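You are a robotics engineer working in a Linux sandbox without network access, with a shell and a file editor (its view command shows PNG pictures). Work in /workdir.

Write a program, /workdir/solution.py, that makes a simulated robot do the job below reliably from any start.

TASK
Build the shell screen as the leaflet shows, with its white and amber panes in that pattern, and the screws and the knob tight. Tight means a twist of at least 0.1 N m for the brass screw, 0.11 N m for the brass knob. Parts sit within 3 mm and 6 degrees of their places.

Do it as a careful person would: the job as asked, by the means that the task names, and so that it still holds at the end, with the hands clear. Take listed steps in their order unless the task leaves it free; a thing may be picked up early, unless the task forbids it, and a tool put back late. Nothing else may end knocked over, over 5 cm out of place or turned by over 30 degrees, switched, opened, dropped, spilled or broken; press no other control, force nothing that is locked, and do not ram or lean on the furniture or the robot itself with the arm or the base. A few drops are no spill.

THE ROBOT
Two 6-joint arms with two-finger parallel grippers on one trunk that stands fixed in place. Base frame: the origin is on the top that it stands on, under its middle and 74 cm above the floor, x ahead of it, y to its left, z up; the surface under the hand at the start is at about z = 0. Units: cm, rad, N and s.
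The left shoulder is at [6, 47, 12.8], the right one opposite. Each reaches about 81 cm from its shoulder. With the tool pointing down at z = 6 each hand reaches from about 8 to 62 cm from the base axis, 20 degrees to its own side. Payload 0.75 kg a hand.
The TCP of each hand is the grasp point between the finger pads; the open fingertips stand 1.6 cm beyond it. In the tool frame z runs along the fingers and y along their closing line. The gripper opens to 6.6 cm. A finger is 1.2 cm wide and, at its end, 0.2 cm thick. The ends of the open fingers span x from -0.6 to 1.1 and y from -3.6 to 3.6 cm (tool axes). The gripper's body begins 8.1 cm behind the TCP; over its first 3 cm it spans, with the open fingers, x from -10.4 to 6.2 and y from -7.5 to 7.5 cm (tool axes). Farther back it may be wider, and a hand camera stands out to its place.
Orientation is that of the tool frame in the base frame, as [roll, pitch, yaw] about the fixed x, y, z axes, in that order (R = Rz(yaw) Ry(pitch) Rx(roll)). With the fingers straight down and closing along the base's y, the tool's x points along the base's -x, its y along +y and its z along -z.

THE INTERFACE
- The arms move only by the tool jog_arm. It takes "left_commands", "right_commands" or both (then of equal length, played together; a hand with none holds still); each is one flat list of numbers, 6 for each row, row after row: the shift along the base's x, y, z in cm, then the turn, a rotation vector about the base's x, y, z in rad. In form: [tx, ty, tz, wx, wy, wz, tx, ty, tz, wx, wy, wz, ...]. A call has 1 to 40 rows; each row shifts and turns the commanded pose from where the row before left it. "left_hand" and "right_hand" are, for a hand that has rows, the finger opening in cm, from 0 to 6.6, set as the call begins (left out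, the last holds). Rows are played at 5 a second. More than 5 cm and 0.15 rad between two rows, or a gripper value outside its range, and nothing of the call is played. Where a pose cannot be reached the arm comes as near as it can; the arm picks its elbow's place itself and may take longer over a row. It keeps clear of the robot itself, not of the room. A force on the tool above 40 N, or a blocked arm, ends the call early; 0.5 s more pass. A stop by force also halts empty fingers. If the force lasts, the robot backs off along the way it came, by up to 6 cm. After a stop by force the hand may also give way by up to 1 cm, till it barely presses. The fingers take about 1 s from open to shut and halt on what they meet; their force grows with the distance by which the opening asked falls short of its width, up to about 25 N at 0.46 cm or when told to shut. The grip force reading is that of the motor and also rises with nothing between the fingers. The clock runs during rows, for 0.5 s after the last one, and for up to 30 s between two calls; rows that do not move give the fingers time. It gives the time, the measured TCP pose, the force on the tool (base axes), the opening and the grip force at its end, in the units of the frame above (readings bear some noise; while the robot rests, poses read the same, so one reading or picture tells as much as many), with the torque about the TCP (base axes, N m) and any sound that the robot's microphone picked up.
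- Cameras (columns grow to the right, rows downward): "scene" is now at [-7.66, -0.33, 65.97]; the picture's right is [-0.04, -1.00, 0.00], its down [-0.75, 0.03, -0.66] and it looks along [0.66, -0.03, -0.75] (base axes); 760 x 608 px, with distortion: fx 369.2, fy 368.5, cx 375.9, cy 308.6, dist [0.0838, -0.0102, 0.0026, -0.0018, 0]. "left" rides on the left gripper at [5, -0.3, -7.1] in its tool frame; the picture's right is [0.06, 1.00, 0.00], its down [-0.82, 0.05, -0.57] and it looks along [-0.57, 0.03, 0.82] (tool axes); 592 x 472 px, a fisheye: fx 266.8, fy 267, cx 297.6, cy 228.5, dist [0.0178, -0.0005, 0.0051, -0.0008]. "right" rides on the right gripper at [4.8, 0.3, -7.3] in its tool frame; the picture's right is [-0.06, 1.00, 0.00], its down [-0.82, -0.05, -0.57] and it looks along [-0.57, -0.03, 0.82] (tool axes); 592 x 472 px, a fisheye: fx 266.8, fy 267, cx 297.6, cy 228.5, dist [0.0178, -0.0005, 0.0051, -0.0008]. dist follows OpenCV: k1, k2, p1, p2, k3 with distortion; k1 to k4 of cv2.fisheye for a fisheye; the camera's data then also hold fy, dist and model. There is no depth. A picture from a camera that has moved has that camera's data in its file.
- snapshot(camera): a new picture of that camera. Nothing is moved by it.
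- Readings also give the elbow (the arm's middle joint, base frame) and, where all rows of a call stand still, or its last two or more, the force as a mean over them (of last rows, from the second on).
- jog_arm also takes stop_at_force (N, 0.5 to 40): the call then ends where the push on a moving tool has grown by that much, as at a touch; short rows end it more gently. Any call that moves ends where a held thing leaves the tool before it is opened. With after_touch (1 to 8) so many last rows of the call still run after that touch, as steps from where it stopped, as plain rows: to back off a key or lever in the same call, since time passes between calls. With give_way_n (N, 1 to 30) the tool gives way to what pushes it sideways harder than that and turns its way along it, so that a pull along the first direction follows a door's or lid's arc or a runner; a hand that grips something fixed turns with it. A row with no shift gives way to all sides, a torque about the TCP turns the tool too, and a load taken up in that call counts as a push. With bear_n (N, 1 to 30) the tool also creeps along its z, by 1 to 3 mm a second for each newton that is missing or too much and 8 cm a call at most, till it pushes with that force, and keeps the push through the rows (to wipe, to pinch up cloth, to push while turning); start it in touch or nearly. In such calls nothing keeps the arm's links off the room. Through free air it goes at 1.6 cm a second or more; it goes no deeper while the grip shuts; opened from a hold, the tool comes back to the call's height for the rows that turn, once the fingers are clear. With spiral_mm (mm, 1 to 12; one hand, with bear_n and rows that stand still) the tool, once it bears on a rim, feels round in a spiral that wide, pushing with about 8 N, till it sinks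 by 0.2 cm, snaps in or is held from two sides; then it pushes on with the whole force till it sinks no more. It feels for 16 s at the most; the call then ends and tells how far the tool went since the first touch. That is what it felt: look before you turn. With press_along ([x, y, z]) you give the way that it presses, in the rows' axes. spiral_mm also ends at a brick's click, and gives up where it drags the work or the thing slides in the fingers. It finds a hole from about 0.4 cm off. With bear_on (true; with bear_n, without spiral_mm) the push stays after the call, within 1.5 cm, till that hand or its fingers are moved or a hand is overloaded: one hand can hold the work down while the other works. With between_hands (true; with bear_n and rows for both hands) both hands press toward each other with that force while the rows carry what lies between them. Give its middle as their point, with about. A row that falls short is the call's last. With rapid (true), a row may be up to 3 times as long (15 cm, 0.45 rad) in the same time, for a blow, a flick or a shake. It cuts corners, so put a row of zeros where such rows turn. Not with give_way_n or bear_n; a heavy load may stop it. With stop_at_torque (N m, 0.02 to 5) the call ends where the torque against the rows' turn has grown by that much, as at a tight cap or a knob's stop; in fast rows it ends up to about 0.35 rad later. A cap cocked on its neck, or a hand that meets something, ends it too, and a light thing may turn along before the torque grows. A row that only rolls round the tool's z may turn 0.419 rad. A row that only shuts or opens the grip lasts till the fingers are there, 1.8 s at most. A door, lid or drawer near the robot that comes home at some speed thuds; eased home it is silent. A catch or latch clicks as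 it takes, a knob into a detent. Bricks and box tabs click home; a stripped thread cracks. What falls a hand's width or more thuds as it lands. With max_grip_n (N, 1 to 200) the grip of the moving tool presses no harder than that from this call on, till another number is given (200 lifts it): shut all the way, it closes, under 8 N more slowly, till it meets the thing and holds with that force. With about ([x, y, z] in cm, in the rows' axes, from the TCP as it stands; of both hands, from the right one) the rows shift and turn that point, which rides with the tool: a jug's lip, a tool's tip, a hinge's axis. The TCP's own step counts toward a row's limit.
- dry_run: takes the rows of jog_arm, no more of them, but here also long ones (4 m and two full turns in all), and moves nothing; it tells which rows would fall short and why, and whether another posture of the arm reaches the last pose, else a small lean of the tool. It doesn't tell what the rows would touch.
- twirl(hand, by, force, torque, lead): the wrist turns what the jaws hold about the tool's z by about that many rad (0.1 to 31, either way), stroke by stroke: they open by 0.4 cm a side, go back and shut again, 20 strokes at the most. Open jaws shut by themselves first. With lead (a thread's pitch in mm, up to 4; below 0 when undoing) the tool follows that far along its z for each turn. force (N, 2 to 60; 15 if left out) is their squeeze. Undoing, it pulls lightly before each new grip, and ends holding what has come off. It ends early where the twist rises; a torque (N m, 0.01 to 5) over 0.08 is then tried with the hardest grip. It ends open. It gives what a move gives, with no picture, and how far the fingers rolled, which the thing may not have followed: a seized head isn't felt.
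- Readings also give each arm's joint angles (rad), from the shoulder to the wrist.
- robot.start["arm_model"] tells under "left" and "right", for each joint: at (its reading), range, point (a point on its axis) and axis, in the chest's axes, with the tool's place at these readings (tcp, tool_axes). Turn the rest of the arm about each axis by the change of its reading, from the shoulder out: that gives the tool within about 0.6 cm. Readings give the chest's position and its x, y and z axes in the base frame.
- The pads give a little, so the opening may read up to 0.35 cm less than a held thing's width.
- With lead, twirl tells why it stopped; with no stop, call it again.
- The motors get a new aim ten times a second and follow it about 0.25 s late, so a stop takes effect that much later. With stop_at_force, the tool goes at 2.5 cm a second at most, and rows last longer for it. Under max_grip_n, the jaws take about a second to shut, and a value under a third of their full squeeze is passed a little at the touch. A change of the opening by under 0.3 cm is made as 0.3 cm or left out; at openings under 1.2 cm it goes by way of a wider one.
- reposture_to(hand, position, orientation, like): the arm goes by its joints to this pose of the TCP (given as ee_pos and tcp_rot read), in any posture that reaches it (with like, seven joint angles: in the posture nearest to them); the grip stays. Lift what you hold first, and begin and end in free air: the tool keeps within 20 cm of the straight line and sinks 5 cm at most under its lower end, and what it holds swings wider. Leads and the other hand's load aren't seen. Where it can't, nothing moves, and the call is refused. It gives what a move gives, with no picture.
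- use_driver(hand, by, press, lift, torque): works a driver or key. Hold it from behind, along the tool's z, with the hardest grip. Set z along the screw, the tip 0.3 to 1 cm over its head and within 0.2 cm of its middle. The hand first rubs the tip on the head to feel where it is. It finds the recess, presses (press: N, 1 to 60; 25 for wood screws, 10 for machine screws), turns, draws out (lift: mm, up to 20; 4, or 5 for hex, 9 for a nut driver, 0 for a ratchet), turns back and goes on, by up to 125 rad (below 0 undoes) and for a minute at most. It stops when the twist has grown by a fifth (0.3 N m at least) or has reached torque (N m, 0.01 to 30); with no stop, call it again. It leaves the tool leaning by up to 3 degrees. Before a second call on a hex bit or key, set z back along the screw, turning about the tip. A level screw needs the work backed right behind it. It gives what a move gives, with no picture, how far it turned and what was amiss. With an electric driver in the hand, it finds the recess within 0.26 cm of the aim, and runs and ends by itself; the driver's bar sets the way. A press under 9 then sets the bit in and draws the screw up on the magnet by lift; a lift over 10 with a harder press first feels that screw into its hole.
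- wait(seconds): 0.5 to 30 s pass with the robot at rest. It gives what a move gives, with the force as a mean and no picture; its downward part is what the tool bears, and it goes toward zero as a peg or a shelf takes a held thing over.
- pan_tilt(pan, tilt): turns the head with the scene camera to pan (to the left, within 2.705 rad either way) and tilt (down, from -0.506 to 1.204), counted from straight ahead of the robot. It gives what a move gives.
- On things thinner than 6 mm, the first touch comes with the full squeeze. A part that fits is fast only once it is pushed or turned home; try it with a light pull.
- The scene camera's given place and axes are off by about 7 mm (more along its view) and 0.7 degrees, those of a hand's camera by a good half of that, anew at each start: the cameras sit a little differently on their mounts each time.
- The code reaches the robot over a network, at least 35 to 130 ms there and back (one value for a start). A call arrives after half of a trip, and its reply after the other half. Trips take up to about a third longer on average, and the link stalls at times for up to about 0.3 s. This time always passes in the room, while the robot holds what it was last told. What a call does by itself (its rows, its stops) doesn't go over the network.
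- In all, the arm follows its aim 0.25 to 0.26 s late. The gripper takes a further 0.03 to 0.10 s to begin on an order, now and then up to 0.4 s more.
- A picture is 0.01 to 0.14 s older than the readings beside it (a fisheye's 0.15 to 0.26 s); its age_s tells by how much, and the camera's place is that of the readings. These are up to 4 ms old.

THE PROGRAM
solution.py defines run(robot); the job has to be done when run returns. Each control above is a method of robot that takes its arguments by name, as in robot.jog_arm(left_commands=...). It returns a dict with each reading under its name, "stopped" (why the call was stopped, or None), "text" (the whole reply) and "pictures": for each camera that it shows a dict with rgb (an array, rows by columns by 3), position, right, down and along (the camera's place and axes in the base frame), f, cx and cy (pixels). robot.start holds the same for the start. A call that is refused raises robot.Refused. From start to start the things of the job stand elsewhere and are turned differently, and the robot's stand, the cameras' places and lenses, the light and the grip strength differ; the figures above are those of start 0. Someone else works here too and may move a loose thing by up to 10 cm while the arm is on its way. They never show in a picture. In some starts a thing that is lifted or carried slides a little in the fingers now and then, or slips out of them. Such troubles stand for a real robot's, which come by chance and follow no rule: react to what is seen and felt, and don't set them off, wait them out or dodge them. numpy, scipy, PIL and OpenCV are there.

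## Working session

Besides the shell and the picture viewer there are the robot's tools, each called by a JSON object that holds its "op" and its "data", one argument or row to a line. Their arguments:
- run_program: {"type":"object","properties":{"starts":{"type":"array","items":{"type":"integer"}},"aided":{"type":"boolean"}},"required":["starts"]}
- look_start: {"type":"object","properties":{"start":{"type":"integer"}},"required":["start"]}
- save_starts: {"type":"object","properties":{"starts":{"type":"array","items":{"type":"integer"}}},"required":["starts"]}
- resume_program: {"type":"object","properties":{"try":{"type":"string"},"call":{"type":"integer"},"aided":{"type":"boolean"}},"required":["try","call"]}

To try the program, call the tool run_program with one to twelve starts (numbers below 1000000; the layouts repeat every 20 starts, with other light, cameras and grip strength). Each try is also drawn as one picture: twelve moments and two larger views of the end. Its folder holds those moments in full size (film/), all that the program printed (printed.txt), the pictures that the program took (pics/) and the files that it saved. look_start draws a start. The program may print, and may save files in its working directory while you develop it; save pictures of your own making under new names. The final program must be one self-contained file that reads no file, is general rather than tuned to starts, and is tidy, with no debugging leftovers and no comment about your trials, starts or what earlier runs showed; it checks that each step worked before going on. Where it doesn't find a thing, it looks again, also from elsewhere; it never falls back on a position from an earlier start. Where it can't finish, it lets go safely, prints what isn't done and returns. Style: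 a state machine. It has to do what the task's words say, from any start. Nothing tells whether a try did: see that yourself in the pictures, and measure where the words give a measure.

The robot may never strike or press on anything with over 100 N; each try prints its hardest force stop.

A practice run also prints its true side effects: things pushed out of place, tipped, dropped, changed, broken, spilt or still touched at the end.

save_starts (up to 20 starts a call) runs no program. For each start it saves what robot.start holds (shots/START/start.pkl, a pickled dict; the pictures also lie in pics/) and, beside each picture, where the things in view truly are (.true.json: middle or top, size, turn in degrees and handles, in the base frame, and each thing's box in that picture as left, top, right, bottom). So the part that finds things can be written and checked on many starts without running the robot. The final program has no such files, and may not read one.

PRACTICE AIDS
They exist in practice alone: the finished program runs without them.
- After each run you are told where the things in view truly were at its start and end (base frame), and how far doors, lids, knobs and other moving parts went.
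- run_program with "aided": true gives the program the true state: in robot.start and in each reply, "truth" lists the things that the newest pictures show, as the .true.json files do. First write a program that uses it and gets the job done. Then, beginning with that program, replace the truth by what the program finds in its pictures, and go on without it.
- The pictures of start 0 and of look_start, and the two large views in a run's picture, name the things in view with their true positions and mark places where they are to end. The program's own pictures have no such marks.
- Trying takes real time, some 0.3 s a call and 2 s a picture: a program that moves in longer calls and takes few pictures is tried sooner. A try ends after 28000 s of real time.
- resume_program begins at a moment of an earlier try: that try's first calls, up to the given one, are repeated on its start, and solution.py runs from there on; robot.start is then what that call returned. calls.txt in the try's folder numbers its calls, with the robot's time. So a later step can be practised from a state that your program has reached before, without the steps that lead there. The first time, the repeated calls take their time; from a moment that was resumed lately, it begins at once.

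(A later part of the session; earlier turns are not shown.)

```bash
cd /workdir && cat src/b_vision.py
```

```text
# ---------------------------------------------------------------------------------------------
# Vision
# ---------------------------------------------------------------------------------------------

TABLE_COLOUR = np.array([150, 183, 153], np.float32)
CELL = 0.25
HIGHEST_FLOOR = BASE_TOP + 0.5

Outline = namedtuple("Outline", "points tangents normals materials upness free")
Fit = namedtuple("Fit", "pose covariance score")
Footprint = namedtuple("Footprint", "length width height material")


def above(value, threshold, softness):
    return 0.5 + 0.5 * np.tanh((value - threshold) / (2 * softness))


def likeness(rgb, material):
    """How much colours look like a material, from 0 to 1."""
    r, g, b = np.moveaxis(rgb, -1, 0)
    red, yellow = (r - g) / (r + g + 16), (g - b) / (g + b + 16)
    if material == WOOD:
        return above(red, 0.19, 0.035)
    if material == PINE:
        return above(red, 0.015, 0.012) * above(0.19, red, 0.02) * above(yellow, 0.12, 0.03) * above(g, 55, 10)
    if material == BRASS:
        return above(yellow, 0.27, 0.04) * above(0.26, red, 0.03)
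    if material == AMBER:
        return above(yellow, 0.33, 0.04) * above(0.32, red, 0.03)
    if material == WHITE:
        return above(0.16, yellow, 0.025) * above(red, -0.04, 0.015) * above(g, 85, 12)
    if material == BLACK:
        return above(75, rgb.max(-1), 10) * above(0.25, np.abs(red), 0.04)
    if material == TABLE:
        return above(-0.05, red, 0.01)
    if material == HANDLE:
        return np.maximum(likeness(rgb, BRASS), likeness(rgb, BLACK))
    return np.ones_like(r)


def sample(image, pixels):
    """An image's values at fractional pixels."""
    flat = pixels.reshape(-1, 2).astype(np.float32)
    rows = np.r_[flat, np.zeros((-len(flat) % 1024, 2), np.float32)].reshape(-1, 1024, 2)
    values = cv2.remap(image, rows, None, cv2.INTER_LINEAR, borderMode=cv2.BORDER_REPLICATE)
    return values.reshape((-1,) + image.shape[2:])[:len(flat)].reshape(pixels.shape[:-1] + image.shape[2:])


def camera_pose(picture):
    matrix = pose(*picture["position"])
    matrix[:3, :3] = Rotation.from_matrix(np.c_[picture["right"], picture["down"], picture["along"]]).as_matrix()
    return matrix


class View:
    """A picture, balanced on the table's colour, with its lens and its camera's pose."""

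    IMAGE_CIRCLE = 292

    def __init__(self, picture, camera):
        self.camera = camera
        self.fisheye = picture["model"] == "fisheye"
        self.focal = np.array([picture["f"], picture["fy"]])
        self.centre = np.array([picture["cx"], picture["cy"]])
        self.distortion = np.array(picture["dist"], float)
        self.rgb = picture["rgb"].astype(np.float32)
        r, g, b = np.moveaxis(self.rgb, -1, 0)
        table = (g > 1.06 * r) & (g < 1.7 * r) & (g > b) & (g > 70)
        if table.mean() > 0.005:
            self.rgb *= TABLE_COLOUR / np.median(self.rgb[table], 0)
        self.hidden = np.pad(np.zeros(np.subtract(r.shape, 12), np.uint8), 6, constant_values=1)
        if self.fisheye:
            rows, columns = np.indices(r.shape)
            self.hidden[np.hypot(columns - self.centre[0], rows - self.centre[1]) > self.IMAGE_CIRCLE] = 1

    def _bend(self, x, y):
        """The lens's distortion of ideal image coordinates."""
        k, r2 = self.distortion, x * x + y * y
        if self.fisheye:
            scale = 1 + r2 * (k[0] + r2 * (k[1] + r2 * (k[2] + r2 * k[3])))
            return np.stack([x * scale, y * scale], -1)
        scale = 1 + r2 * (k[0] + r2 * (k[1] + r2 * k[4]))
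        return np.stack([x * scale + 2 * k[2] * x * y + k[3] * (r2 + 2 * x * x),
                         y * scale + 2 * k[3] * x * y + k[2] * (r2 + 2 * y * y)], -1)

    def project(self, points):
        x, y, z = np.moveaxis(carry(inverse(self.camera), points), -1, 0)
        radius = np.hypot(x, y) + 1e-9
        scale = (np.minimum(np.arctan2(radius, z), 1.6) / radius if self.fisheye
                 else 1 / np.maximum(z, radius / 2))
        return self.centre + self.focal * self._bend(x * scale, y * scale)

    def rays(self, pixels):
        wanted = (pixels - self.centre) / self.focal
        ideal = wanted.copy()
        for _ in range(10):
            ideal += wanted - self._bend(ideal[..., 0], ideal[..., 1])
        radius = np.linalg.norm(ideal, axis=-1, keepdims=True) + 1e-9
        angle = radius if self.fisheye else np.arctan(radius)
        return np.concatenate([ideal / radius * np.sin(angle), np.cos(angle)], -1) @ self.camera[:3, :3].T

    def hide(self, corners, margin=3):
        """Leaves out what lies behind a convex body."""
        shares = np.linspace(0, 1, 6)[:, None, None, None]
        pixels = self.project((corners[:, None] * shares + corners * (1 - shares)).reshape(-1, 3))
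        hull = cv2.convexHull(pixels.round().astype(np.int32))
        cv2.fillConvexPoly(self.hidden, hull, 1)
        cv2.polylines(self.hidden, [hull], True, 1, 2 * margin + 1)

    def shows(self, pixels):
        return sample(self.hidden, pixels) == 0

    def across(self, place, points, tangents):
        """Where edge points appear, and the normals of their edges there."""
        pixels = self.project(carry(place, points))
        along = self.project(carry(place, points + 0.01 * tangents)) - pixels
        return pixels, along[:, ::-1] * [-1, 1] / (np.linalg.norm(along, axis=1, keepdims=True) + 1e-12)

    def sensitivity(self, place, points, normals):
        """How far edge points move across their edges for each part of a twist of the pose."""
        points_here = carry(place, points)
        pixels = self.project(points_here)
        shift = np.stack([((self.project(points_here + 1e-3 * axis) - pixels) * normals).sum(1) / 1e-3
                          for axis in place[:3, :3].T], -1)
        return np.c_[shift, np.cross(points, shift)]


def outline(view, shape, place, others=(), spacing=2.5):
    """The edge points of a shape that a view shows, with what lies on their two sides."""
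    eye = view.camera[:3, 3]
    facing = np.einsum("nij,nj->ni", shape.faces, carry(inverse(place), eye) - shape.points) > 0
    smooth = (shape.faces[:, 0] * shape.faces[:, 1]).sum(1) > 0.8
    pixels, normals = view.across(place, shape.points, shape.tangents)
    index = np.flatnonzero(facing.any(1) & ~(smooth & facing.all(1)))
    steps = np.minimum(np.linalg.norm(np.diff(pixels[index], axis=0, prepend=0), axis=1), spacing)
    index = index[(np.diff(np.cumsum(steps) // spacing, prepend=-1) > 0)]
    index = index[view.shows(pixels[index])]
    probes = pixels[index] + np.array([-0.05, 0.05, -2, 2])[:, None, None] * normals[index]
    depth, materials, faces = (np.reshape(a, (4, len(index)) + a.shape[1:])
                               for a in cast(eye, view.rays(probes.reshape(-1, 2)), [(shape, place), *others]))

    def alike(a, b):
        return (materials[a] == materials[b]) & ((materials[a] == NOTHING) | ((faces[a] * faces[b]).sum(1) > 0.8))

    beyond = depth[:2] - np.linalg.norm(carry(place, shape.points[index]) - eye, axis=1)
    keep = (np.abs(beyond.min(0)) < 0.08) & (~alike(0, 1) | (beyond.max(0) > 1.0))
    return Outline(shape.points[index][keep], shape.tangents[index][keep], normals[index][keep],
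                   materials[:2].T[keep], faces[:2, :, 2].T[keep], (alike(0, 2) & alike(1, 3))[keep])


def silhouettes(view, edges, materials):
    """For each material: its likeness map, the edge points that bound it, and their outward normals."""
    for material in materials:
        inside = edges.materials == material
        bounds = inside.sum(1) == 1
        if bounds.any():
            outward = edges.normals[bounds] * np.where(inside[bounds, :1], 1, -1)
            yield likeness(view.rgb, material), edges.points[bounds], outward


def align_colours(view, groups, guess, covariance):
    """The pose, among random ones about a guess, whose silhouettes suit the colours best."""
    random = np.random.default_rng(0)
    count = sum(len(points) for _, points, _ in groups)
    slopes = np.concatenate([view.sensitivity(guess, points, outward) for _, points, outward in groups])
    prior = np.linalg.inv(covariance)
    tries = np.r_[np.zeros((1, 6)), random.multivariate_normal(np.zeros(6), covariance, 2000)]
    for blur in (5, 3, 2, 1.3):
        turns = Rotation.from_rotvec(tries[:, 3:]).as_matrix().transpose(0, 2, 1)
        scores = -0.004 * np.einsum("ki,ij,kj->k", tries, prior, tries)
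        for image, points, outward in groups:
            soft = cv2.GaussianBlur(image, (0, 0), 0.6 * blur)
            pixels = view.project(carry(guess, points @ turns + tries[:, None, :3]))
            inside, outside = sample(soft, pixels - blur * outward), sample(soft, pixels + blur * outward)
            scores += (inside * (1 - outside)).sum(1) / count
        best = tries[np.argsort(-scores)[:24]]
        scatter = np.linalg.inv(4 * prior + slopes.T @ slopes / count / (0.45 * blur) ** 2)
        tries = np.r_[best, np.repeat(best, 30, 0) + random.multivariate_normal(np.zeros(6), scatter, 720)]
    return guess @ twist(best[0])


def measure_edges(view, edges, place, reach):
    """The picture's edge nearest to each model edge: its pixel, its normal and its quality."""
    pixels, normals = view.across(place, edges.points, edges.tangents)
    offsets = np.arange(-reach - 2, reach + 2.01, 0.5)
    line = pixels[:, None] + offsets[:, None] * normals[:, None]
    colours = np.mean([sample(view.rgb, line + k * normals[:, None, ::-1] * [1, -1]) for k in (-1, 0, 1)], 0)
    sides, offsets = (colours[:, :-8], colours[:, 8:]), offsets[4:-4]
    contrast = np.linalg.norm(colours[:, 6:-2] - colours[:, 2:-6], axis=2)
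    quality = contrast / (contrast + 20)
    for side in (0, 1):
        for material in set(edges.materials[:, side]) - {NOTHING, HOLE}:
            here = edges.materials[:, side] == material
            quality[here] *= 0.15 + 0.85 * likeness(sides[side][here], material)
            here &= edges.materials[:, 1 - side] == NOTHING
            quality[here] *= 1 - 0.7 * likeness(sides[1 - side][here], material)
    light = np.where(edges.materials == HOLE, -2, edges.upness)
    shaded = (edges.materials[:, 0] == edges.materials[:, 1]) | (edges.materials == HOLE).any(1)
    brighter = (shaded * (light[:, 1] - light[:, 0]))[:, None]
    quality *= (np.abs(brighter) < 0.5) | ((sides[1] - sides[0]).sum(2) * brighter > 0)
    crests = quality[:, 1:-1] * (contrast[:, 1:-1] >= contrast[:, :-2]) * (contrast[:, 1:-1] > contrast[:, 2:])
    best = (crests * np.exp(-(offsets[1:-1] / reach) ** 2)).argmax(1)
    rows = np.arange(len(best))
    left, middle, right = (contrast[rows, best + k] for k in range(3))
    found = offsets[best + 1] + 0.25 * np.clip((left - right) / np.minimum(left - 2 * middle + right, -1e-6), -1, 1)
    return pixels + found[:, None] * normals, normals, crests[rows, best]


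def align_edges(view, edges, place, guess, covariance):
    """Refines a pose until its edges lie on the picture's. The score is the share that does."""
    prior = np.linalg.inv(covariance)
    for reach in (4, 3, 2):
        targets, normals, quality = measure_edges(view, edges, place, reach)
        for _ in range(4):
            slopes = view.sensitivity(place, edges.points, normals)
            misses = ((targets - view.project(carry(place, edges.points))) * normals).sum(1)
            weights = quality * np.where(edges.free, 1, 0.3) / (1 + (misses / (0.3 * reach)) ** 2)
            information = prior + slopes.T @ (slopes * weights[:, None])
            pull = slopes.T @ (weights * misses) - prior @ untwist(inverse(guess) @ place)
            place = place @ twist(np.linalg.solve(information, pull))
    telling = np.where(edges.materials[:, 0] != edges.materials[:, 1], 1, 0.2)
    score = np.average((np.abs(misses) < 1) * np.minimum(quality / 0.3, 1), weights=telling)
    return Fit(place, np.linalg.inv(information), score)


def fit(view, shape, guess, covariance, others=()):
    """Fits a shape to a view. The covariance is that of a twist in the guess's own axes."""
    materials = {material for _, material in shape.pieces} - {HOLE}
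    groups = list(silhouettes(view, outline(view, shape, guess, others, spacing=5), materials))
    stands_out = sum(len(points) for _, points, _ in groups) >= 5
    starts = (align_colours(view, groups, guess, covariance), guess) if stands_out else (guess,)
    outlines = [(outline(view, shape, start, others), start) for start in starts]
    fits = [align_edges(view, edges, start, guess, covariance) for edges, start in outlines if len(edges.points) >= 10]

    def merit(found):
        off = untwist(inverse(guess) @ found.pose)
        return found.score - 0.01 * off @ np.linalg.solve(covariance, off)

    return max(fits, key=merit, default=Fit(guess, covariance, 0.0))


def best_fit(view, shape, guesses, covariance, others=()):
    return max((fit(view, shape, guess, covariance, others) for guess in guesses), key=lambda each: each.score)


def top_view(view, image, area, height):
    """A grid over an area (x0, x1, y0, y1) at a height, and what a map of the view has there."""
    x, y = np.meshgrid(np.arange(area[0], area[1], CELL), np.arange(area[2], area[3], CELL))
    pixels = view.project(np.stack([x, y, np.full_like(x, height)], -1))
    return x, y, sample(image, pixels) * view.shows(pixels)


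def peaks(x, y, values, least, apart, count):
    """The highest cells of a grid that are this far apart."""
    for _ in range(count):
        peak = np.unravel_index(values.argmax(), values.shape)
        if values[peak] > least:
            yield peak
        values = values * (np.hypot(x - x[peak], y - y[peak]) >= apart)


def scan(view, footprint, floor, area, count):
    """Poses in an area where a low block may stand, the likeliest first."""
    length, width, height, material = footprint
    x, y, plan = top_view(view, likeness(view.rgb, material), area, floor + 0.6 * height)
    margin = 0.3 + 0.45 * height
    radius = np.ceil((np.hypot(length, width) / 2 + margin + 1.5) / CELL)
    kx, ky = np.meshgrid(*[np.arange(-radius, radius + 1) * CELL] * 2)
    yaws, scores = np.radians(np.arange(-90, 90, 4)), []
    for yaw in yaws:
        outside = np.maximum(np.abs(kx * np.cos(yaw) + ky * np.sin(yaw)) - length / 2,
                             np.abs(ky * np.cos(yaw) - kx * np.sin(yaw)) - width / 2)
        body, ring = above(0, outside, 0.1), above(outside, margin, 0.1) * above(margin + 0.8, outside, 0.1)
        scores.append(cv2.filter2D(plan, -1, body / body.sum() - 1.5 * ring / ring.sum()))
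    best, turns = np.max(scores, 0), yaws[np.argmax(scores, 0)]
    return [pose(x[peak], y[peak], floor, turns[peak])
            for peak in peaks(x, y, best, 0.15, max(length, width) / 2 + 0.5, count)]


def novelty(earlier, view):
    """How far each pixel differs from those about it in an earlier view, from 0 to 1."""
    old, new = (np.log(cv2.GaussianBlur(each.rgb, (0, 0), 0.7) + 25) for each in (earlier, view))
    near = np.ones((3, 3))
    return above(np.maximum(new - cv2.dilate(old, near), cv2.erode(old, near) - new).max(-1), 0.1, 0.02)


def silhouette_match(view, hints, hull, centres, turns, blur):
    """For each pose of a convex hull, how much of its silhouette bounds a hinted patch in a view, from 0 to 1."""
    points, tangents, faces = (each[::len(each) // 120 + 1] for each in (hull.points, hull.tangents, hull.faces))
    sights = np.einsum("kj,kji->ki", view.camera[:3, 3] - centres, turns)[:, None] - points
    which, index = np.nonzero(np.einsum("nfj,knj->knf", faces, sights).prod(2) < 0)
    outward = np.cross(tangents[index], sights[which, index])
    outward *= np.sign((outward * faces[index].sum(1)).sum(1, keepdims=True))
    probes = points[index] + np.multiply.outer((-blur, blur), outward / np.linalg.norm(outward, axis=1)[:, None])
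    pixels = view.project(np.einsum("nij,pnj->pni", turns[which], probes) + centres[which])
    softness = 0.6 * blur * view.focal[0] / np.linalg.norm(view.camera[:3, 3] - centres.mean(0))
    inside, outside = sample(cv2.GaussianBlur(np.dstack([np.log(view.rgb + 25), hints]), (0, 0), softness), pixels)
    contrast = np.linalg.norm((inside - outside)[:, :3], axis=1)
    match = np.sqrt(inside[:, 3]) * (1 - 0.25 * outside[:, 3]) * contrast / (contrast + 0.2)
    match = np.where(view.shows(pixels[0]), match, 0.2)
    return np.bincount(which, match, len(centres)) / np.maximum(np.bincount(which, None, len(centres)), 1)


def rummage(clues, corners, spot, tilt, obstacle):
    """Where the hull of some corners rests, perhaps raised and tilted by about so much. Gives a pose and a score.

    A clue is a view with a map of hints. The first one, from afar, has the thing in line with the spot.
    The thing does not reach into the obstacle (shape, pose).
    """
    random, count = np.random.default_rng(0), 3000
    middle, half = (corners.max(0) + corners.min(0)) / 2, np.ptp(corners, axis=0) / 2
    corners, sight = corners - middle, clues[0][0].camera[:3, 3] - spot
    hull, core = Shape([(corners, NOTHING)]), 0.5 * half * slab(1, 1, -1, 1)[0]
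    tilts = random.normal(0, tilt, (count, 3)) * [1, 1, 0] * random.choice([0.05, 1], (count, 1))
    turns = Rotation.from_rotvec(tilts) * Rotation.from_euler("z", random.uniform(0, 2 * np.pi, (count, 1)))
    heights = random.uniform(0, HIGHEST_FLOOR, count) - (turns.as_matrix()[:, 2] @ corners.T).min(1)
    centres = spot + np.outer((heights - spot[2]) / sight[2], sight)
    centres[:, :2] += random.normal(0, 0.5 + 0.2 * half.max(), (count, 2))
    blurs = np.geomspace(np.clip(0.15 * half.max(), 0.25, 0.6), 0.12, 8)
    for blur, kept in zip(blurs, (100, 60, 40, 30, 20, 15, 10, 1)):
        matrices = turns.as_matrix()
        scores = np.mean([silhouette_match(view, hints, hull, centres, matrices, blur if i else max(blur, 0.4))
                          for i, (view, hints) in enumerate(clues)], 0)
        foot = centres[:, 2] + (matrices[:, 2] @ corners.T).min(1)
        sunk = obstacle[0].contains(carry(inverse(obstacle[1]), core @ matrices.transpose(0, 2, 1) + centres[:, None]))
        scores -= 0.5 * sunk.mean(1) + 0.3 * np.abs(foot - foot.clip(-0.4, HIGHEST_FLOOR))
        scores -= 0.025 * (1 - matrices[:, 2, 2]) / tilt ** 2
        best = np.resize(np.argsort(-scores)[:kept], 1000)
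        noise = random.normal(0, 1.3 * blur, (len(best), 6)) * random.uniform(0.2, 1, (len(best), 1))
        noise[:kept] = 0
        centres = centres[best] + turns[best].apply(noise[:, :3] * np.maximum(1, half / 3))
        turns = turns[best] * Rotation.from_rotvec(noise[:, 3:] / np.sqrt(half @ half - half ** 2))
    return twist(np.r_[centres[0], turns[0].as_rotvec()]) @ pose(*-middle), scores.max()
```

```bash
cd /workdir && sed -n 1,520p src/d_job.py
```

```text
# ---------------------------------------------------------------------------------------------
# The parts and the leaflet's steps
# ---------------------------------------------------------------------------------------------

# What a search looks for, its model (none for the part itself), the places on it for parts,
# and the turns to try where its footprint does not tell them apart.
Stand = namedtuple("Stand", "footprint shape places turns", defaults=[None, [pose()], [pose()]])
# grip: the hand's pose at the part's place. thickness: the part's size between the fingers.
# symmetry: how many turns about the vertical leave it the same. entry: the height of its foot where it
# first meets the screen. twist: N m at which turning ends. lying: the pose of its model at its place.
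Kind = namedtuple("Kind", "name side pieces stand grip thickness symmetry entry twist lying toppled",
                  defaults=[None, np.eye(4), False])
Step = namedtuple("Step", "kind seat deed", defaults=["fit the"])

RAIL_FOOT = 16.15
RAIL_TOP = RAIL_FOOT + RAIL_HEIGHT
PAD_MIDDLE = 0.35
HANDLE_MIDDLE = 6.9
ROUND = 360
FINGER_END = pose(PAD_MIDDLE, 0, FINGERTIP)


def turns(count):
    return [pose(yaw=2 * np.pi * k / count) for k in range(count)]


def pine_stand(length, width, height, *layout):
    """Only the top of a stand offers edges, as its sides may lie in deep shade."""
    top = slab(length / 2, width / 2, height - 0.01, height, PINE)
    sides = slab(length / 2, width / 2, 0, height - 0.01, SHADE)
    return Stand(Footprint(length, width, height, PINE), Shape([top], [sides]), *layout)


ON_RACK = pine_stand(23.2, 7.85, 1.53, [pose(x, 0, 0, np.pi / 2) for x in range(-10, 11, 4)])
ON_HOLDER = pine_stand(3.62, 4.02, 1.93, [pose(z=0.08)], turns(16)[:8])
ON_BLOCK = pine_stand(6.62, 2.84, 0.88, [pose(-1.745), pose(1.745)])

GROOVED_POST = Kind("post", "left", POST, ON_HOLDER, hand(PAD_MIDDLE, 0, 14.7), 1.6, 2, BASE_TOP)
WHITE_PANE = Kind("white pane", "left", pane(WHITE), ON_RACK, hand(PAD_MIDDLE, 0, 5.7), 0.25, 2, POST_TOP)
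AMBER_PANE = WHITE_PANE._replace(name="amber pane", pieces=pane(AMBER))
CROSS_BAR = Kind("cross bar", "right", BAR, Stand(Footprint(5.4, 1.4, 1.55, WOOD)),
                 hand(PAD_MIDDLE, 0, 1.95), 1.15, 2, POST_TOP)
TOP_RAIL = Kind("top rail", "right", RAIL, Stand(Footprint(24.1, 2.5, 1.7, WOOD)),
                hand(PAD_MIDDLE, 0, 1.95), 2.5, 2, POST_TOP)
BRASS_SCREW = Kind("screw", "right", SCREW, ON_BLOCK, hand(0.1, 0, 3.0), 1.08, ROUND, RAIL_TOP, 0.05)
BRASS_KNOB = Kind("knob", "right", KNOB, Stand(Footprint(2.4, 2.4, 2.0, BRASS)),
                  hand(0.1, 0, 2.1), 2.56, ROUND, RAIL_FOOT + STUD_TOP, 0.14)
SCREWDRIVER = Kind("screwdriver", "right", DRIVER, Stand(Footprint(5.4, 3.2, 3.0, HANDLE), turns=turns(2)),
                   hand(0.1, 0, 1.88, np.pi), 3.3, 1, RAIL_TOP + SCREW_HEAD, 0.16,
                   twist([HANDLE_MIDDLE, 0, 1.0, 0, 0.09 - np.pi / 2, 0]))

HOVER = 0.6
TOP_TO_X = twist([0, 0, 0, 0, np.pi / 2, 0])
TOP_TO_Y = twist([0, 0, 0, -np.pi / 2, 0, 0])
QUARTER_TURN = pose(yaw=np.pi / 2)


def toppled(kind, size, lying, thickness, symmetry, looks=1, x=0.0, **hand_turn):
    """A part on its side. The fingers end just over the floor at x; looks counts the ways it may point."""
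    stand = Stand(Footprint(*size, kind.pieces[0][1]), turns=turns(looks))
    grip = hand(x, 0, HOVER, **hand_turn) @ inverse(FINGER_END)
    return kind._replace(stand=stand, grip=grip, thickness=thickness, symmetry=symmetry, lying=lying, toppled=True)


def standing(kind, size, looks=1):
    """A part that is upright, but not in its stand."""
    return kind._replace(stand=Stand(Footprint(*size, kind.pieces[0][1]), turns=turns(4)[:looks]))


# The ways in which each part may lie after a fall, each of them also raised or tilted.
LIES = {lies[0].name: lies for lies in [
    [*(toppled(GROOVED_POST, (15.7, 1.5, 1.5), pose(-7.85, 0, height) @ TOP_TO_X @ turn, thickness, 1, 2)
       for height, turn, thickness in ((0.8, QUARTER_TURN, 1.48), (0.74, pose(), 1.6))),
     standing(GROOVED_POST, (1.5, 1.6, 15.7), 2)],
    *([toppled(kind, (6, 6, 0.25), pose(-3, 0, 0.125) @ TOP_TO_X @ QUARTER_TURN, 6, 4), standing(kind, (6, 0.25, 6))]
      for kind in (WHITE_PANE, AMBER_PANE)),
    [CROSS_BAR, toppled(CROSS_BAR, (5.4, 1.55, 1.15), pose(0, -0.775, 0.575) @ TOP_TO_Y, 5.96, 2, yaw=np.pi / 2)],
    [TOP_RAIL, toppled(TOP_RAIL, (24.1, 1.7, 2.5), pose(0, -0.84, 1.256) @ TOP_TO_Y, RAIL_HEIGHT, 1, 2, x=-6)],
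    [toppled(BRASS_SCREW, (2, 0.9, 0.9), twist([-1, 0, 0.3, 0, -0.15, 0]) @ TOP_TO_X @ QUARTER_TURN, 0.6, 1, 2,
             x=-0.6, tilt=0.3), standing(BRASS_SCREW, (1.1, 1.1, 2.1))],
    [BRASS_KNOB, toppled(BRASS_KNOB, (2.6, 2.6, 2.6), pose(-1.2, 0, 1.31) @ TOP_TO_X @ QUARTER_TURN, 2.56, 1, 8,
                         x=-0.5)],
    [SCREWDRIVER]]}
# Only the right hand reaches the screwdriver's place, so the left one takes it by the shaft and hands it over.
DRIVER_BY_SHAFT = SCREWDRIVER._replace(grip=hand(4.1, 0, 1 + FINGERTIP, np.pi), thickness=0.56, toppled=True)


def across_bays(kinds, height):
    return [Step(kind, pose(x, 0, height)) for kind, x in zip(kinds, (-BAY, 0, BAY))]


LEAFLET = [Step(GROOVED_POST, pose(x, 0, BASE_TOP - TENON)) for x in (-BAY / 2, BAY / 2)]
LEAFLET += across_bays([WHITE_PANE, AMBER_PANE, WHITE_PANE], 2.93)
LEAFLET += across_bays([CROSS_BAR] * 3, 8.98)
LEAFLET += across_bays([AMBER_PANE, WHITE_PANE, AMBER_PANE], 10.55)
LEAFLET += [Step(TOP_RAIL, pose(z=RAIL_FOOT))]
LEAFLET += [Step(BRASS_SCREW, pose(x, 0, RAIL_TOP - SHANK)) for x in (-SCREW_HOLE, SCREW_HOLE)]
LEAFLET += [Step(SCREWDRIVER, pose(x, 0, SCREWDRIVER.entry, np.pi), "tighten a screw with the")
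            for x in (-SCREW_HOLE, SCREW_HOLE)]
LEAFLET += [Step(SCREWDRIVER, None, "put back the"), Step(BRASS_KNOB, pose(z=RAIL_TOP))]


# ---------------------------------------------------------------------------------------------
# The job
# ---------------------------------------------------------------------------------------------

State = Enum("State", "CALIBRATE PARK FIND SEARCH DRAG GRASP HAND_OVER STAND_UP CARRY INSERT FASTEN TIGHTEN "
                      "STOW CHECK RECOVER GIVE_UP FINISH DONE")

PATIENCE = 8
CLEAR_HEIGHT = 23.0
LOWEST_IN_BAY = 13.2
PIVOT = np.array([0, 0, 0.2])
LIGHT_GRIP = 12
PIVOT_LEAN = 0.32
PRESS = 0.5
STEEPEST_TILT = 1.42
SEEN = 0.43
SURE_STAND = 0.68
IN_STAND = spread(0.2, 0.2, 0.04, 0.01, 0.01, 0.05)
VIEW_MISMATCH = spread(0.03, 0.03, 0.08, 0.002, 0.002, 0.004)
AIM_SHIFTS = [(0, 0)] * 2 + [0.1 * direction(k * 2.4) for k in range(6)]
MEETING = (20, 0, 28)
WHOLE_TABLE = (-2, 48, -56, 56)
BARE_TABLE = {"left": pose(11, 26, 0, -np.pi / 2), "right": pose(11, -26, 0, np.pi / 2)}

# Leans of the hand about its fingertips, sideways and forwards.
LEANS = list(itertools.product((0, -0.15, 0.15, -0.3, 0.3), (0, -0.15, 0.15, -0.3, 0.3, 0.45, 0.6)))

# Where the frame may stand for the left arm, the best first: its near post's x and y, and its yaw.
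BERTHS = [(12.8, 0, 0.28), (12.8, 0, 0.24), (12.8, 0, 0.2), (12.8, 2, 0.08), (12.8, 3.3, 0)]


def tow_path(frame, post, goal):
    """Poses of the frame as its end post (at x = post) is drawn to a point and the other end trails.

    A long tow keeps some pull on the frame, which takes the trailing end away from the trays.
    """
    path, point, yaw = [frame], carry(frame, (post, 0, 0))[:2], heading(frame)
    outward = np.pi * (post < 0)
    while (distance := np.linalg.norm(goal - point)) > 0.05:
        off_axis = wrap(np.arctan2(*(goal - point)[::-1]) - yaw - outward)
        if distance > 13:
            off_axis = np.clip(off_axis, -1.3, 1.3)
        point = point + min(0.8, distance) * direction(yaw + outward + off_axis)
        yaw += min(0.8, distance) * np.sin(off_axis) / (2 * END_POST)
        path.append(pose(*point, 0, yaw) @ pose(-post))
    return path


def face_match(view, lie, place):
    """How well a lying part's upper face looks as it should, from 0 to 1.

    A flat white pane is brighter than the table. A post shows a dark line where a groove faces up.
    The rail's stud shows from near.
    """
    if lie.name == TOP_RAIL.name and view.fisheye:
        stud = list(itertools.product(np.linspace(-1, 1, 11), (-0.3, 0, 0.3), (RAIL_HEIGHT + 0.5, STUD_TOP - 0.2)))
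        return likeness(sample(view.rgb, view.project(carry(place @ lie.lying, stud))), BRASS).max()
    if lie.name == WHITE_PANE.name and lie.toppled and tilt_of(place) < 0.3:
        face = carry(place, list(itertools.product((-2, 0, 2), (-2, 0, 2), [0.25])))
        return above(np.median(sample(view.rgb[..., 1], view.project(face))), 165, 8)
    if lie.name == GROOVED_POST.name:
        post, heights = place @ lie.lying, np.arange(0.2, POST_LENGTH, 0.4)
        up = post[2, :3].round()
        across = np.linspace(-0.5, 0.5, 11)[:, None, None] * np.cross(up, (0, 0, 1))
        red = sample(view.rgb[..., 0], view.project(carry(post, 0.7 * up + across + np.outer(heights, (0, 0, 1)))))
        grooved = (up[0] != 0) & (heights > TENON) & (heights < POST_LENGTH - 0.8)
        return np.mean((red.min(0) < 0.7 * red.max(0)) == grooved)
    return 1


def lie_doubt(lie, shift, rise, slack):
    """The doubt about a part's place as it lies. Slack is how far its ends may be off by a turn."""
    half = np.array(lie.stand.footprint[:3]) / 2
    angles = np.minimum(slack / np.sqrt(half @ half - half ** 2), [0.08, 0.08, 0.3])
    to_middle = adjoint(pose(z=half[2]))
    return to_middle @ spread(shift, shift, rise, *angles) @ to_middle.T


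def grips(arm, kind):
    """Whether shut fingers stand as far apart as they would on a part. The pads give a little."""
    return max(0.05, 0.85 * kind.thickness - 0.35) < arm.width < kind.thickness + 0.25


def slant_of(held):
    """The angle by which a held screwdriver's tip stands off the hand's axis."""
    x, y, z = held[:3, 3] - PIVOT
    return np.arctan2(np.hypot(x, y), z)


def swing_of(held):
    """The part of that angle that comes of pivoting between the pads."""
    x, _, z = held[:3, 3] - PIVOT
    return np.arctan2(x, z)


def swung(held, swing):
    """A held screwdriver's pose once it has pivoted to this angle and leans towards neither pad."""
    x, y, z = held[:3, 3] - PIVOT
    turn = Rotation.from_euler("yxy", [-swing_of(held), np.arctan2(y, np.hypot(x, z)), swing])
    return twist([*PIVOT, *turn.as_rotvec()]) @ pose(*-PIVOT) @ held


class Job:
    """The state machine. Each state's method does its work and gives the next state.

    A setback leads by RECOVER and PARK to the stage that the present step has reached.
    The attribute kind is the step's part as it was found: how it lies and which arm has it.
    """

    def __init__(self, robot):
        self.robot = robot
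        self.arms = {side: Arm(robot, side) for side in ("left", "right")}
        self.world = Calibration(robot, self.arms)
        self.screen = Shape(FRAME)
        self.berths = {}
        self.done = 0
        self.kind = self.step.kind
        self.stage = State.CALIBRATE
        self.setbacks = 0
        self.place = None
        self.lean = np.eye(4)
        self.stands = []
        self.earlier = None
        self.held = None
        self.driver_home = None

    def run(self, state=State.CALIBRATE):
        while state is not State.DONE:
            try:
                state = getattr(self, state.name.lower())()
            except (Trouble, self.robot.Refused) as trouble:
                print(f"{state.name}: {trouble}")
                self.setbacks += 1
                if self.setbacks <= PATIENCE:
                    state = State.RECOVER
                else:
                    state = State.GIVE_UP if self.setbacks <= 2 * PATIENCE else State.DONE
        if self.done < len(LEAFLET):
            print("Not done:", ", ".join(f"{step.deed} {step.kind.name}" for step in LEAFLET[self.done:]))

    @property
    def step(self):
        return LEAFLET[min(self.done, len(LEAFLET) - 1)]

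    @property
    def arm(self):
        return self.arms[self.kind.side]

    @property
    def helper(self):
        return next(arm for arm in self.arms.values() if arm is not self.arm)

    @property
    def seat(self):
        return self.world.frame @ self.step.seat

    def reach_stage(self, stage):
        self.stage = stage
        return stage

    def count_step(self):
        """The present step is done: the model of the screen grows by its part."""
        self.done += 1
        self.kind, self.setbacks = self.step.kind, 0
        built = [piece for step in LEAFLET[:self.done] if step.kind is not SCREWDRIVER
                 for piece in moved(step.kind.pieces, step.seat)]
        self.screen = Shape(FRAME + [piece for piece in built if piece[1] == WOOD],
                            [piece for piece in built if piece[1] != WOOD])
        self.stage = State.FIND

    # ----- Ways through the room

    def travel(self, arm, goal, height=CLEAR_HEIGHT, **options):
        """Up, across and down."""
        ends = [raised(end, max(0, height - end[2, 3])) for end in (arm.tool, goal)]
        arm.move(*map(arm.leaning, ends), goal, **options)

    def withdraw(self, arm):
        """Parks an arm, with what it holds, out of the other's way and out of the head's view."""
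        rest, height = hand(22, 31 * arm.sign, 26, -0.6 * arm.sign), CLEAR_HEIGHT
        if arm is self.arm and self.held is not None:
            height = max(self.kind.entry + 1.6 + self.held[2, 3], 20)
            rest = hand(15, 20 * arm.sign, height)
        if np.linalg.norm(gap(rest, arm.tool)[:3]) > 2:
            self.travel(arm, rest, height)

    def withdraw_both(self):
        for arm in (self.arm, self.helper):
            self.withdraw(arm)

    def surveys(self, arm, places):
        """Views of the table, each with the arm that took it: from the head, then from a hand."""
        yield self.world.overview(), None
        for x, y in places:
            self.travel(arm, hand(x, y * arm.sign, 26, 0, 0.1), width=WIDE_OPEN)
            yield arm.look(), arm

    # ----- The frame

    def find_frame(self):
        last = self.world.frame
        for view, arm in self.surveys(self.helper, [(16, 8), (24, 14)]):
            for guess in [last, *scan(view, Footprint(24.5, 9.2, 2.9, WOOD), 0, (8, 52, -24, 24), 2)]:
                turned = np.cos(heading(guess) - heading(last)) < 0
                self.world.set_frame(guess @ HALF_TURN if turned else guess, 0.5, 0.04)
                if self.world.sight_frame(view, self.screen, arm):
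                    return
        self.world.set_frame(last, 0.5, 0.04)
        raise Trouble("the frame is not to be seen")

    def sight_frame(self, arm):
        """Fits the frame in a new view from a hand: near where it was, or else farther off."""
        view = arm.look()
        if not self.world.sight_frame(view, self.screen, arm):
            self.world.loosen_frame(0.4, 0.04)
            if not self.world.sight_frame(view, self.screen, arm):
                raise Trouble("the frame is not where it was")
        return view

    def choose_berths(self, view):
        """For each arm, the best berth whose outer edge is bare table."""
        for corners, _ in FRAME:
            view.hide(carry(self.world.frame, corners))
        for arm in self.arms.values():
            berths = [pose(x, y * arm.sign, 0, yaw * arm.sign) @ pose(END_POST) for x, y, yaw in BERTHS]
            edge = np.linspace((-4, 5.6 * arm.sign, 0), (12.8, 5.6 * arm.sign, 0), 30)
            pixels = view.project(np.array([carry(berth, edge) for berth in berths]))
            blocked = (view.shows(pixels) * (sample(likeness(view.rgb, TABLE), pixels) < 0.5)).sum(1)
            self.berths[arm.side] = berths[np.argmin(np.maximum(blocked, 1))]

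    def calibrate(self):
        """Finds each camera's place on its hand, then the joints' offsets from views of the frame."""
        self.world = Calibration(self.robot, self.arms)
        for arm in self.arms.values():
            self.travel(arm, hand(4, 22 * arm.sign, 6, 0, -0.4))
            covariance = spread(0.35, 0.35, 0.35, 0.008, 0.008, 0.008)
            for width in (WIDE_OPEN, 2):
                arm.grip(width)
                covariance = arm.fit_fingers(covariance)
            self.world.set_mount(arm, covariance)
            self.withdraw(arm)
        self.find_frame()
        for arm in self.arms.values():
            frame = self.world.frame
            for turn, distance, tilt, height in ((0.5, 18, 0.45, 22), (0, 12, 0.1, 23), (-0.5, 18, 0.3, 27)):
                yaw = arm.bearing(frame) + turn * arm.sign
                arm.move(hand(*(frame[:2, 3] - distance * direction(yaw)), height, yaw, tilt), width=WIDE_OPEN)
                self.sight_frame(arm)
            self.withdraw(arm)
        view = self.earlier = self.world.overview()
        if not self.world.sight_frame(view, self.screen):
            raise Trouble("the frame has moved")
        self.choose_berths(view)
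        ends = carry(self.world.frame, [(-END_POST, 0, 0), (END_POST, 0, 0)])[:, :2]
        if np.linalg.norm(ends - BERTHS[0][:2], axis=1).argmin():
            self.world.turn_frame_round()
        self.stage = State.FIND
        return State.PARK

    def tow_reach(self, way, arm, grip, over):
        """As much of the frame's way as an arm can go with a grip and a pose over it (in the frame's axes)."""
        poses = (grip, raised(grip, 1.5), over)
        return list(itertools.takewhile(lambda frame: all(arm.chain.reaches(frame @ each) for each in poses), way))

    def tow(self, post, goal):
        """Draws the end post at x = post towards a point, with the arm and the grip that get farthest."""
        railed = any(step.kind is TOP_RAIL for step in LEAFLET[:self.done])
        height, thickness = (RAIL_TOP + 0.1, TOP_RAIL.thickness) if railed else (POST_TOP - 2.3, 1.6)
        arms = [self.helper, self.arm] if self.held is None else [self.helper]
        plans = [(arm, hand(post, 0, height, 0, tilt), hand(post - 15 * tilt, 0, height + 5.5, 0, 1.6 * tilt))
                 for tilt in (0, 0.15, 0.3) for arm in arms]
        way = tow_path(self.world.frame, post, goal)
        arm, grip, over = max(plans, key=lambda plan: len(self.tow_reach(way, *plan)))
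        self.withdraw(self.helper if arm is self.arm else self.arm)
        self.travel(arm, self.world.frame @ over, height + 5.5, width=5)
        self.sight_frame(arm)
        way = [frame @ grip for frame in self.tow_reach(tow_path(self.world.frame, post, goal), arm, grip, over)]
        if not way:
            raise Trouble("the frame is out of reach")
        arm.move(raised(way[0], 1.5), way[0])
        arm.settle(way[0], sideways=0.15)
        arm.grip(0)
        if abs(arm.width - thickness) > 0.4:
            raise Trouble("the fingers missed the frame")
        arm.follow(way, touching=True)
        arm.move(pose(*0.7 * gap(way[-1], arm.tool)[:2]) @ way[-1], step=0.5, touching=True)
        self.world.set_frame(arm.tool @ inverse(grip), 0.6, 0.06)
        arm.grip(5)
        arm.move(self.world.frame @ over)
        self.sight_frame(arm)
        self.withdraw(arm)

    def berth(self, side):
        """Brings the frame close, with its far end on a side."""
        for tolerance in np.linspace(0.8, 2, 7) + (self.kind.twist is not None):
            ends = [carry(frame, [(-END_POST, 0, 0), (END_POST, 0, 0)])[:, :2]
                    for frame in (self.world.frame, self.berths[side])]
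            (near, far), (near_goal, far_goal) = ends
            far_goal = near + 2 * END_POST * (far_goal - near) / np.linalg.norm(far_goal - near)
            if np.linalg.norm(near - near_goal) > tolerance + 0.2:
                self.tow(-END_POST, near_goal)
            elif np.linalg.norm(far - far_goal) > tolerance:
                self.tow(END_POST, far_goal)
            else:
                return
        raise Trouble("the frame would not go where the arms reach it")

    def park(self):
        self.berth(self.helper.side if self.kind.toppled else self.arm.side)
        return self.stage

    # ----- Finding a part

    def facing(self, place):
        """A part's place, turned as far as its shape allows towards a straight wrist."""
        off = wrap(heading(place @ self.kind.grip @ DOWNWARD) - self.arm.bearing(place))
        least = wrap(self.kind.symmetry * off) / self.kind.symmetry
        return place @ pose(yaw=np.clip(least, -ROLL_RANGE, ROLL_RANGE) - off)

    def over_place(self, height=0.0):
        """The hand's pose for the grasp of the part, or that much short of it."""
        return self.arm.leaning(self.facing(self.place) @ self.kind.grip @ self.lean @ pose(z=-height))

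    def opening(self, room):
        """The opening of the fingers that leaves this much room about the part."""
        return min(self.kind.thickness + room, WIDE_OPEN)

    def resting_doubt(self, shift, rise):
        """The doubt about the stand's place, or about the part's if it has none."""
        return spread(shift, shift, rise, 0.007, 0.007, min(0.15, 2 * shift / self.kind.stand.footprint.length))

    def hide_frame(self, view):
        for corners, _ in (slab(12.5, 5, 0, BASE_TOP), slab(12.1, 1.3, 0, 21)):
            view.hide(carry(self.world.frame, corners))

    def candidates(self, view):
        """Where a view shows parts of the wanted kind, each with its stand, in the order to take them."""
        stand, shape = self.kind.stand, Shape(moved(self.kind.pieces, self.kind.lying))
        self.hide_frame(view)
        area = (6, 56, *sorted((2 * self.arm.sign, 56 * self.arm.sign)))
        found = []
        for rough in scan(view, stand.footprint, TRAY_FLOOR, area, 5):
            stands, doubt = [], self.resting_doubt(0.5, 0.1)
            if stand.shape:
                rough, _, score = best_fit(view, stand.shape, rough @ stand.turns, doubt)
                if score < SURE_STAND:
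                    continue
                stands, doubt = [(stand.shape, rough)], IN_STAND
            fits = [best_fit(view, shape, rough @ place @ stand.turns, doubt, stands) for place in stand.places]
            found += [(each, stands) for each in fits if each.score > 0.4 or self.kind is BRASS_SCREW]
        found.sort(key=lambda each: -each[0].score)
        if self.kind is GROOVED_POST:
            found.sort(key=lambda each: (each[0].score < 0.6, round(each[0].pose[0, 3] / 5)))
        return [(each.pose, stands) for each, stands in found[:4]]

    def sight_place(self, shift, rise):
        """Fits the stand and then the part from the hand over them. Tells whether the part is there."""
        view, doubt, stand = self.arm.look(), self.resting_doubt(shift, rise), self.kind.stand
        if stand.shape:
            found = best_fit(view, stand.shape, self.stands[0][1] @ stand.turns, doubt)
            if found.score < SURE_STAND:
                return False
            self.place = min(found.pose @ stand.places, key=lambda each: np.linalg.norm(gap(each, self.place)[:3]))
            self.stands, doubt = [(stand.shape, found.pose)], IN_STAND
        shape = Shape(moved(self.kind.pieces, self.kind.lying))
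        found = best_fit(view, shape, self.place @ stand.turns, doubt, self.stands)
        self.place = levelled(found.pose) if self.kind is self.step.kind else found.pose
        return found.score > self.least_score()

    def least_score(self):
        """How well a resting part has to fit its model. The screwdriver's handle is not quite round."""
        return 0.45 if self.step.kind is SCREWDRIVER else 0.58

    def find(self):
        """Looks for the part among its fellows. One without a stand may have fallen there in any way."""
        if self.setbacks and not self.kind.stand.shape:
            return State.SEARCH
        if not self.setbacks:
            self.earlier = self.world.overview()
        self.lean = np.eye(4)
        for view, _ in self.surveys(self.arm, [(20, 30), (28, 38), (26, 20)]):
            for self.place, self.stands in self.candidates(view):
                self.travel(self.arm, self.over_place(6), width=self.opening(3))
                if self.sight_place(0.4, 0.15):
                    return State.GRASP
        return State.SEARCH

    # ----- A part that has fallen or been moved

    def best_lie(self, view, place, shift, rise):
        """The best fit about a place among the ways in which the part may lie, and that way."""
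        fits = []
        for lie in LIES[self.kind.name]:
            for guess in place @ lie.stand.turns:
                found = fit(view, Shape(moved(lie.pieces, lie.lying)), guess, lie_doubt(lie, shift, rise, 0.3),
                            [(self.screen, self.world.frame)])
                match = face_match(view, lie, found.pose)
                fits.append((found.score * match, found._replace(score=found.score * (match > 0.5)), lie))
        return max(fits, key=lambda each: each[0])[1:]

    def locate(self, lie, spot, clue, views):
        """How well the part fits near a spot in one way of lying, that way, and its place. Round parts lie level."""
        pieces, screen = moved(lie.pieces, lie.lying), (self.screen, self.world.frame)
        length, width, height, material = lie.stand.footprint
        bounds = slab(length / 2 + 0.3, width / 2 + 0.3, 0, height + 0.1)[0]
        corners = np.concatenate([each for each, _ in pieces]).clip(bounds[0], bounds[-1])
        clues = [clue, *((view, likeness(view.rgb, material)) for view in views)]
        place, score = rummage(clues, corners, spot, 0.1 if lie.twist else 0.45, screen)
        doubt = lie_doubt(lie, 0.25, 0.25, 0.3)
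        for view in views:
            found = fit(view, Shape(pieces), place, doubt, [screen])
            place, doubt, score = found.pose, found.covariance + 4 * VIEW_MISMATCH, score + found.score / len(views)
        return score, lie, place

    def has_room(self, tool, half):
        """Whether the hand, opened by half to each side, reaches a pose and stays clear of the screen."""
        x, y, z = carry(inverse(tool) @ self.world.frame, self.screen.points).T
        body = (z < -7.5) & (x > -11) & (x < 6.8) & (np.abs(y) < half + 4.8)
```

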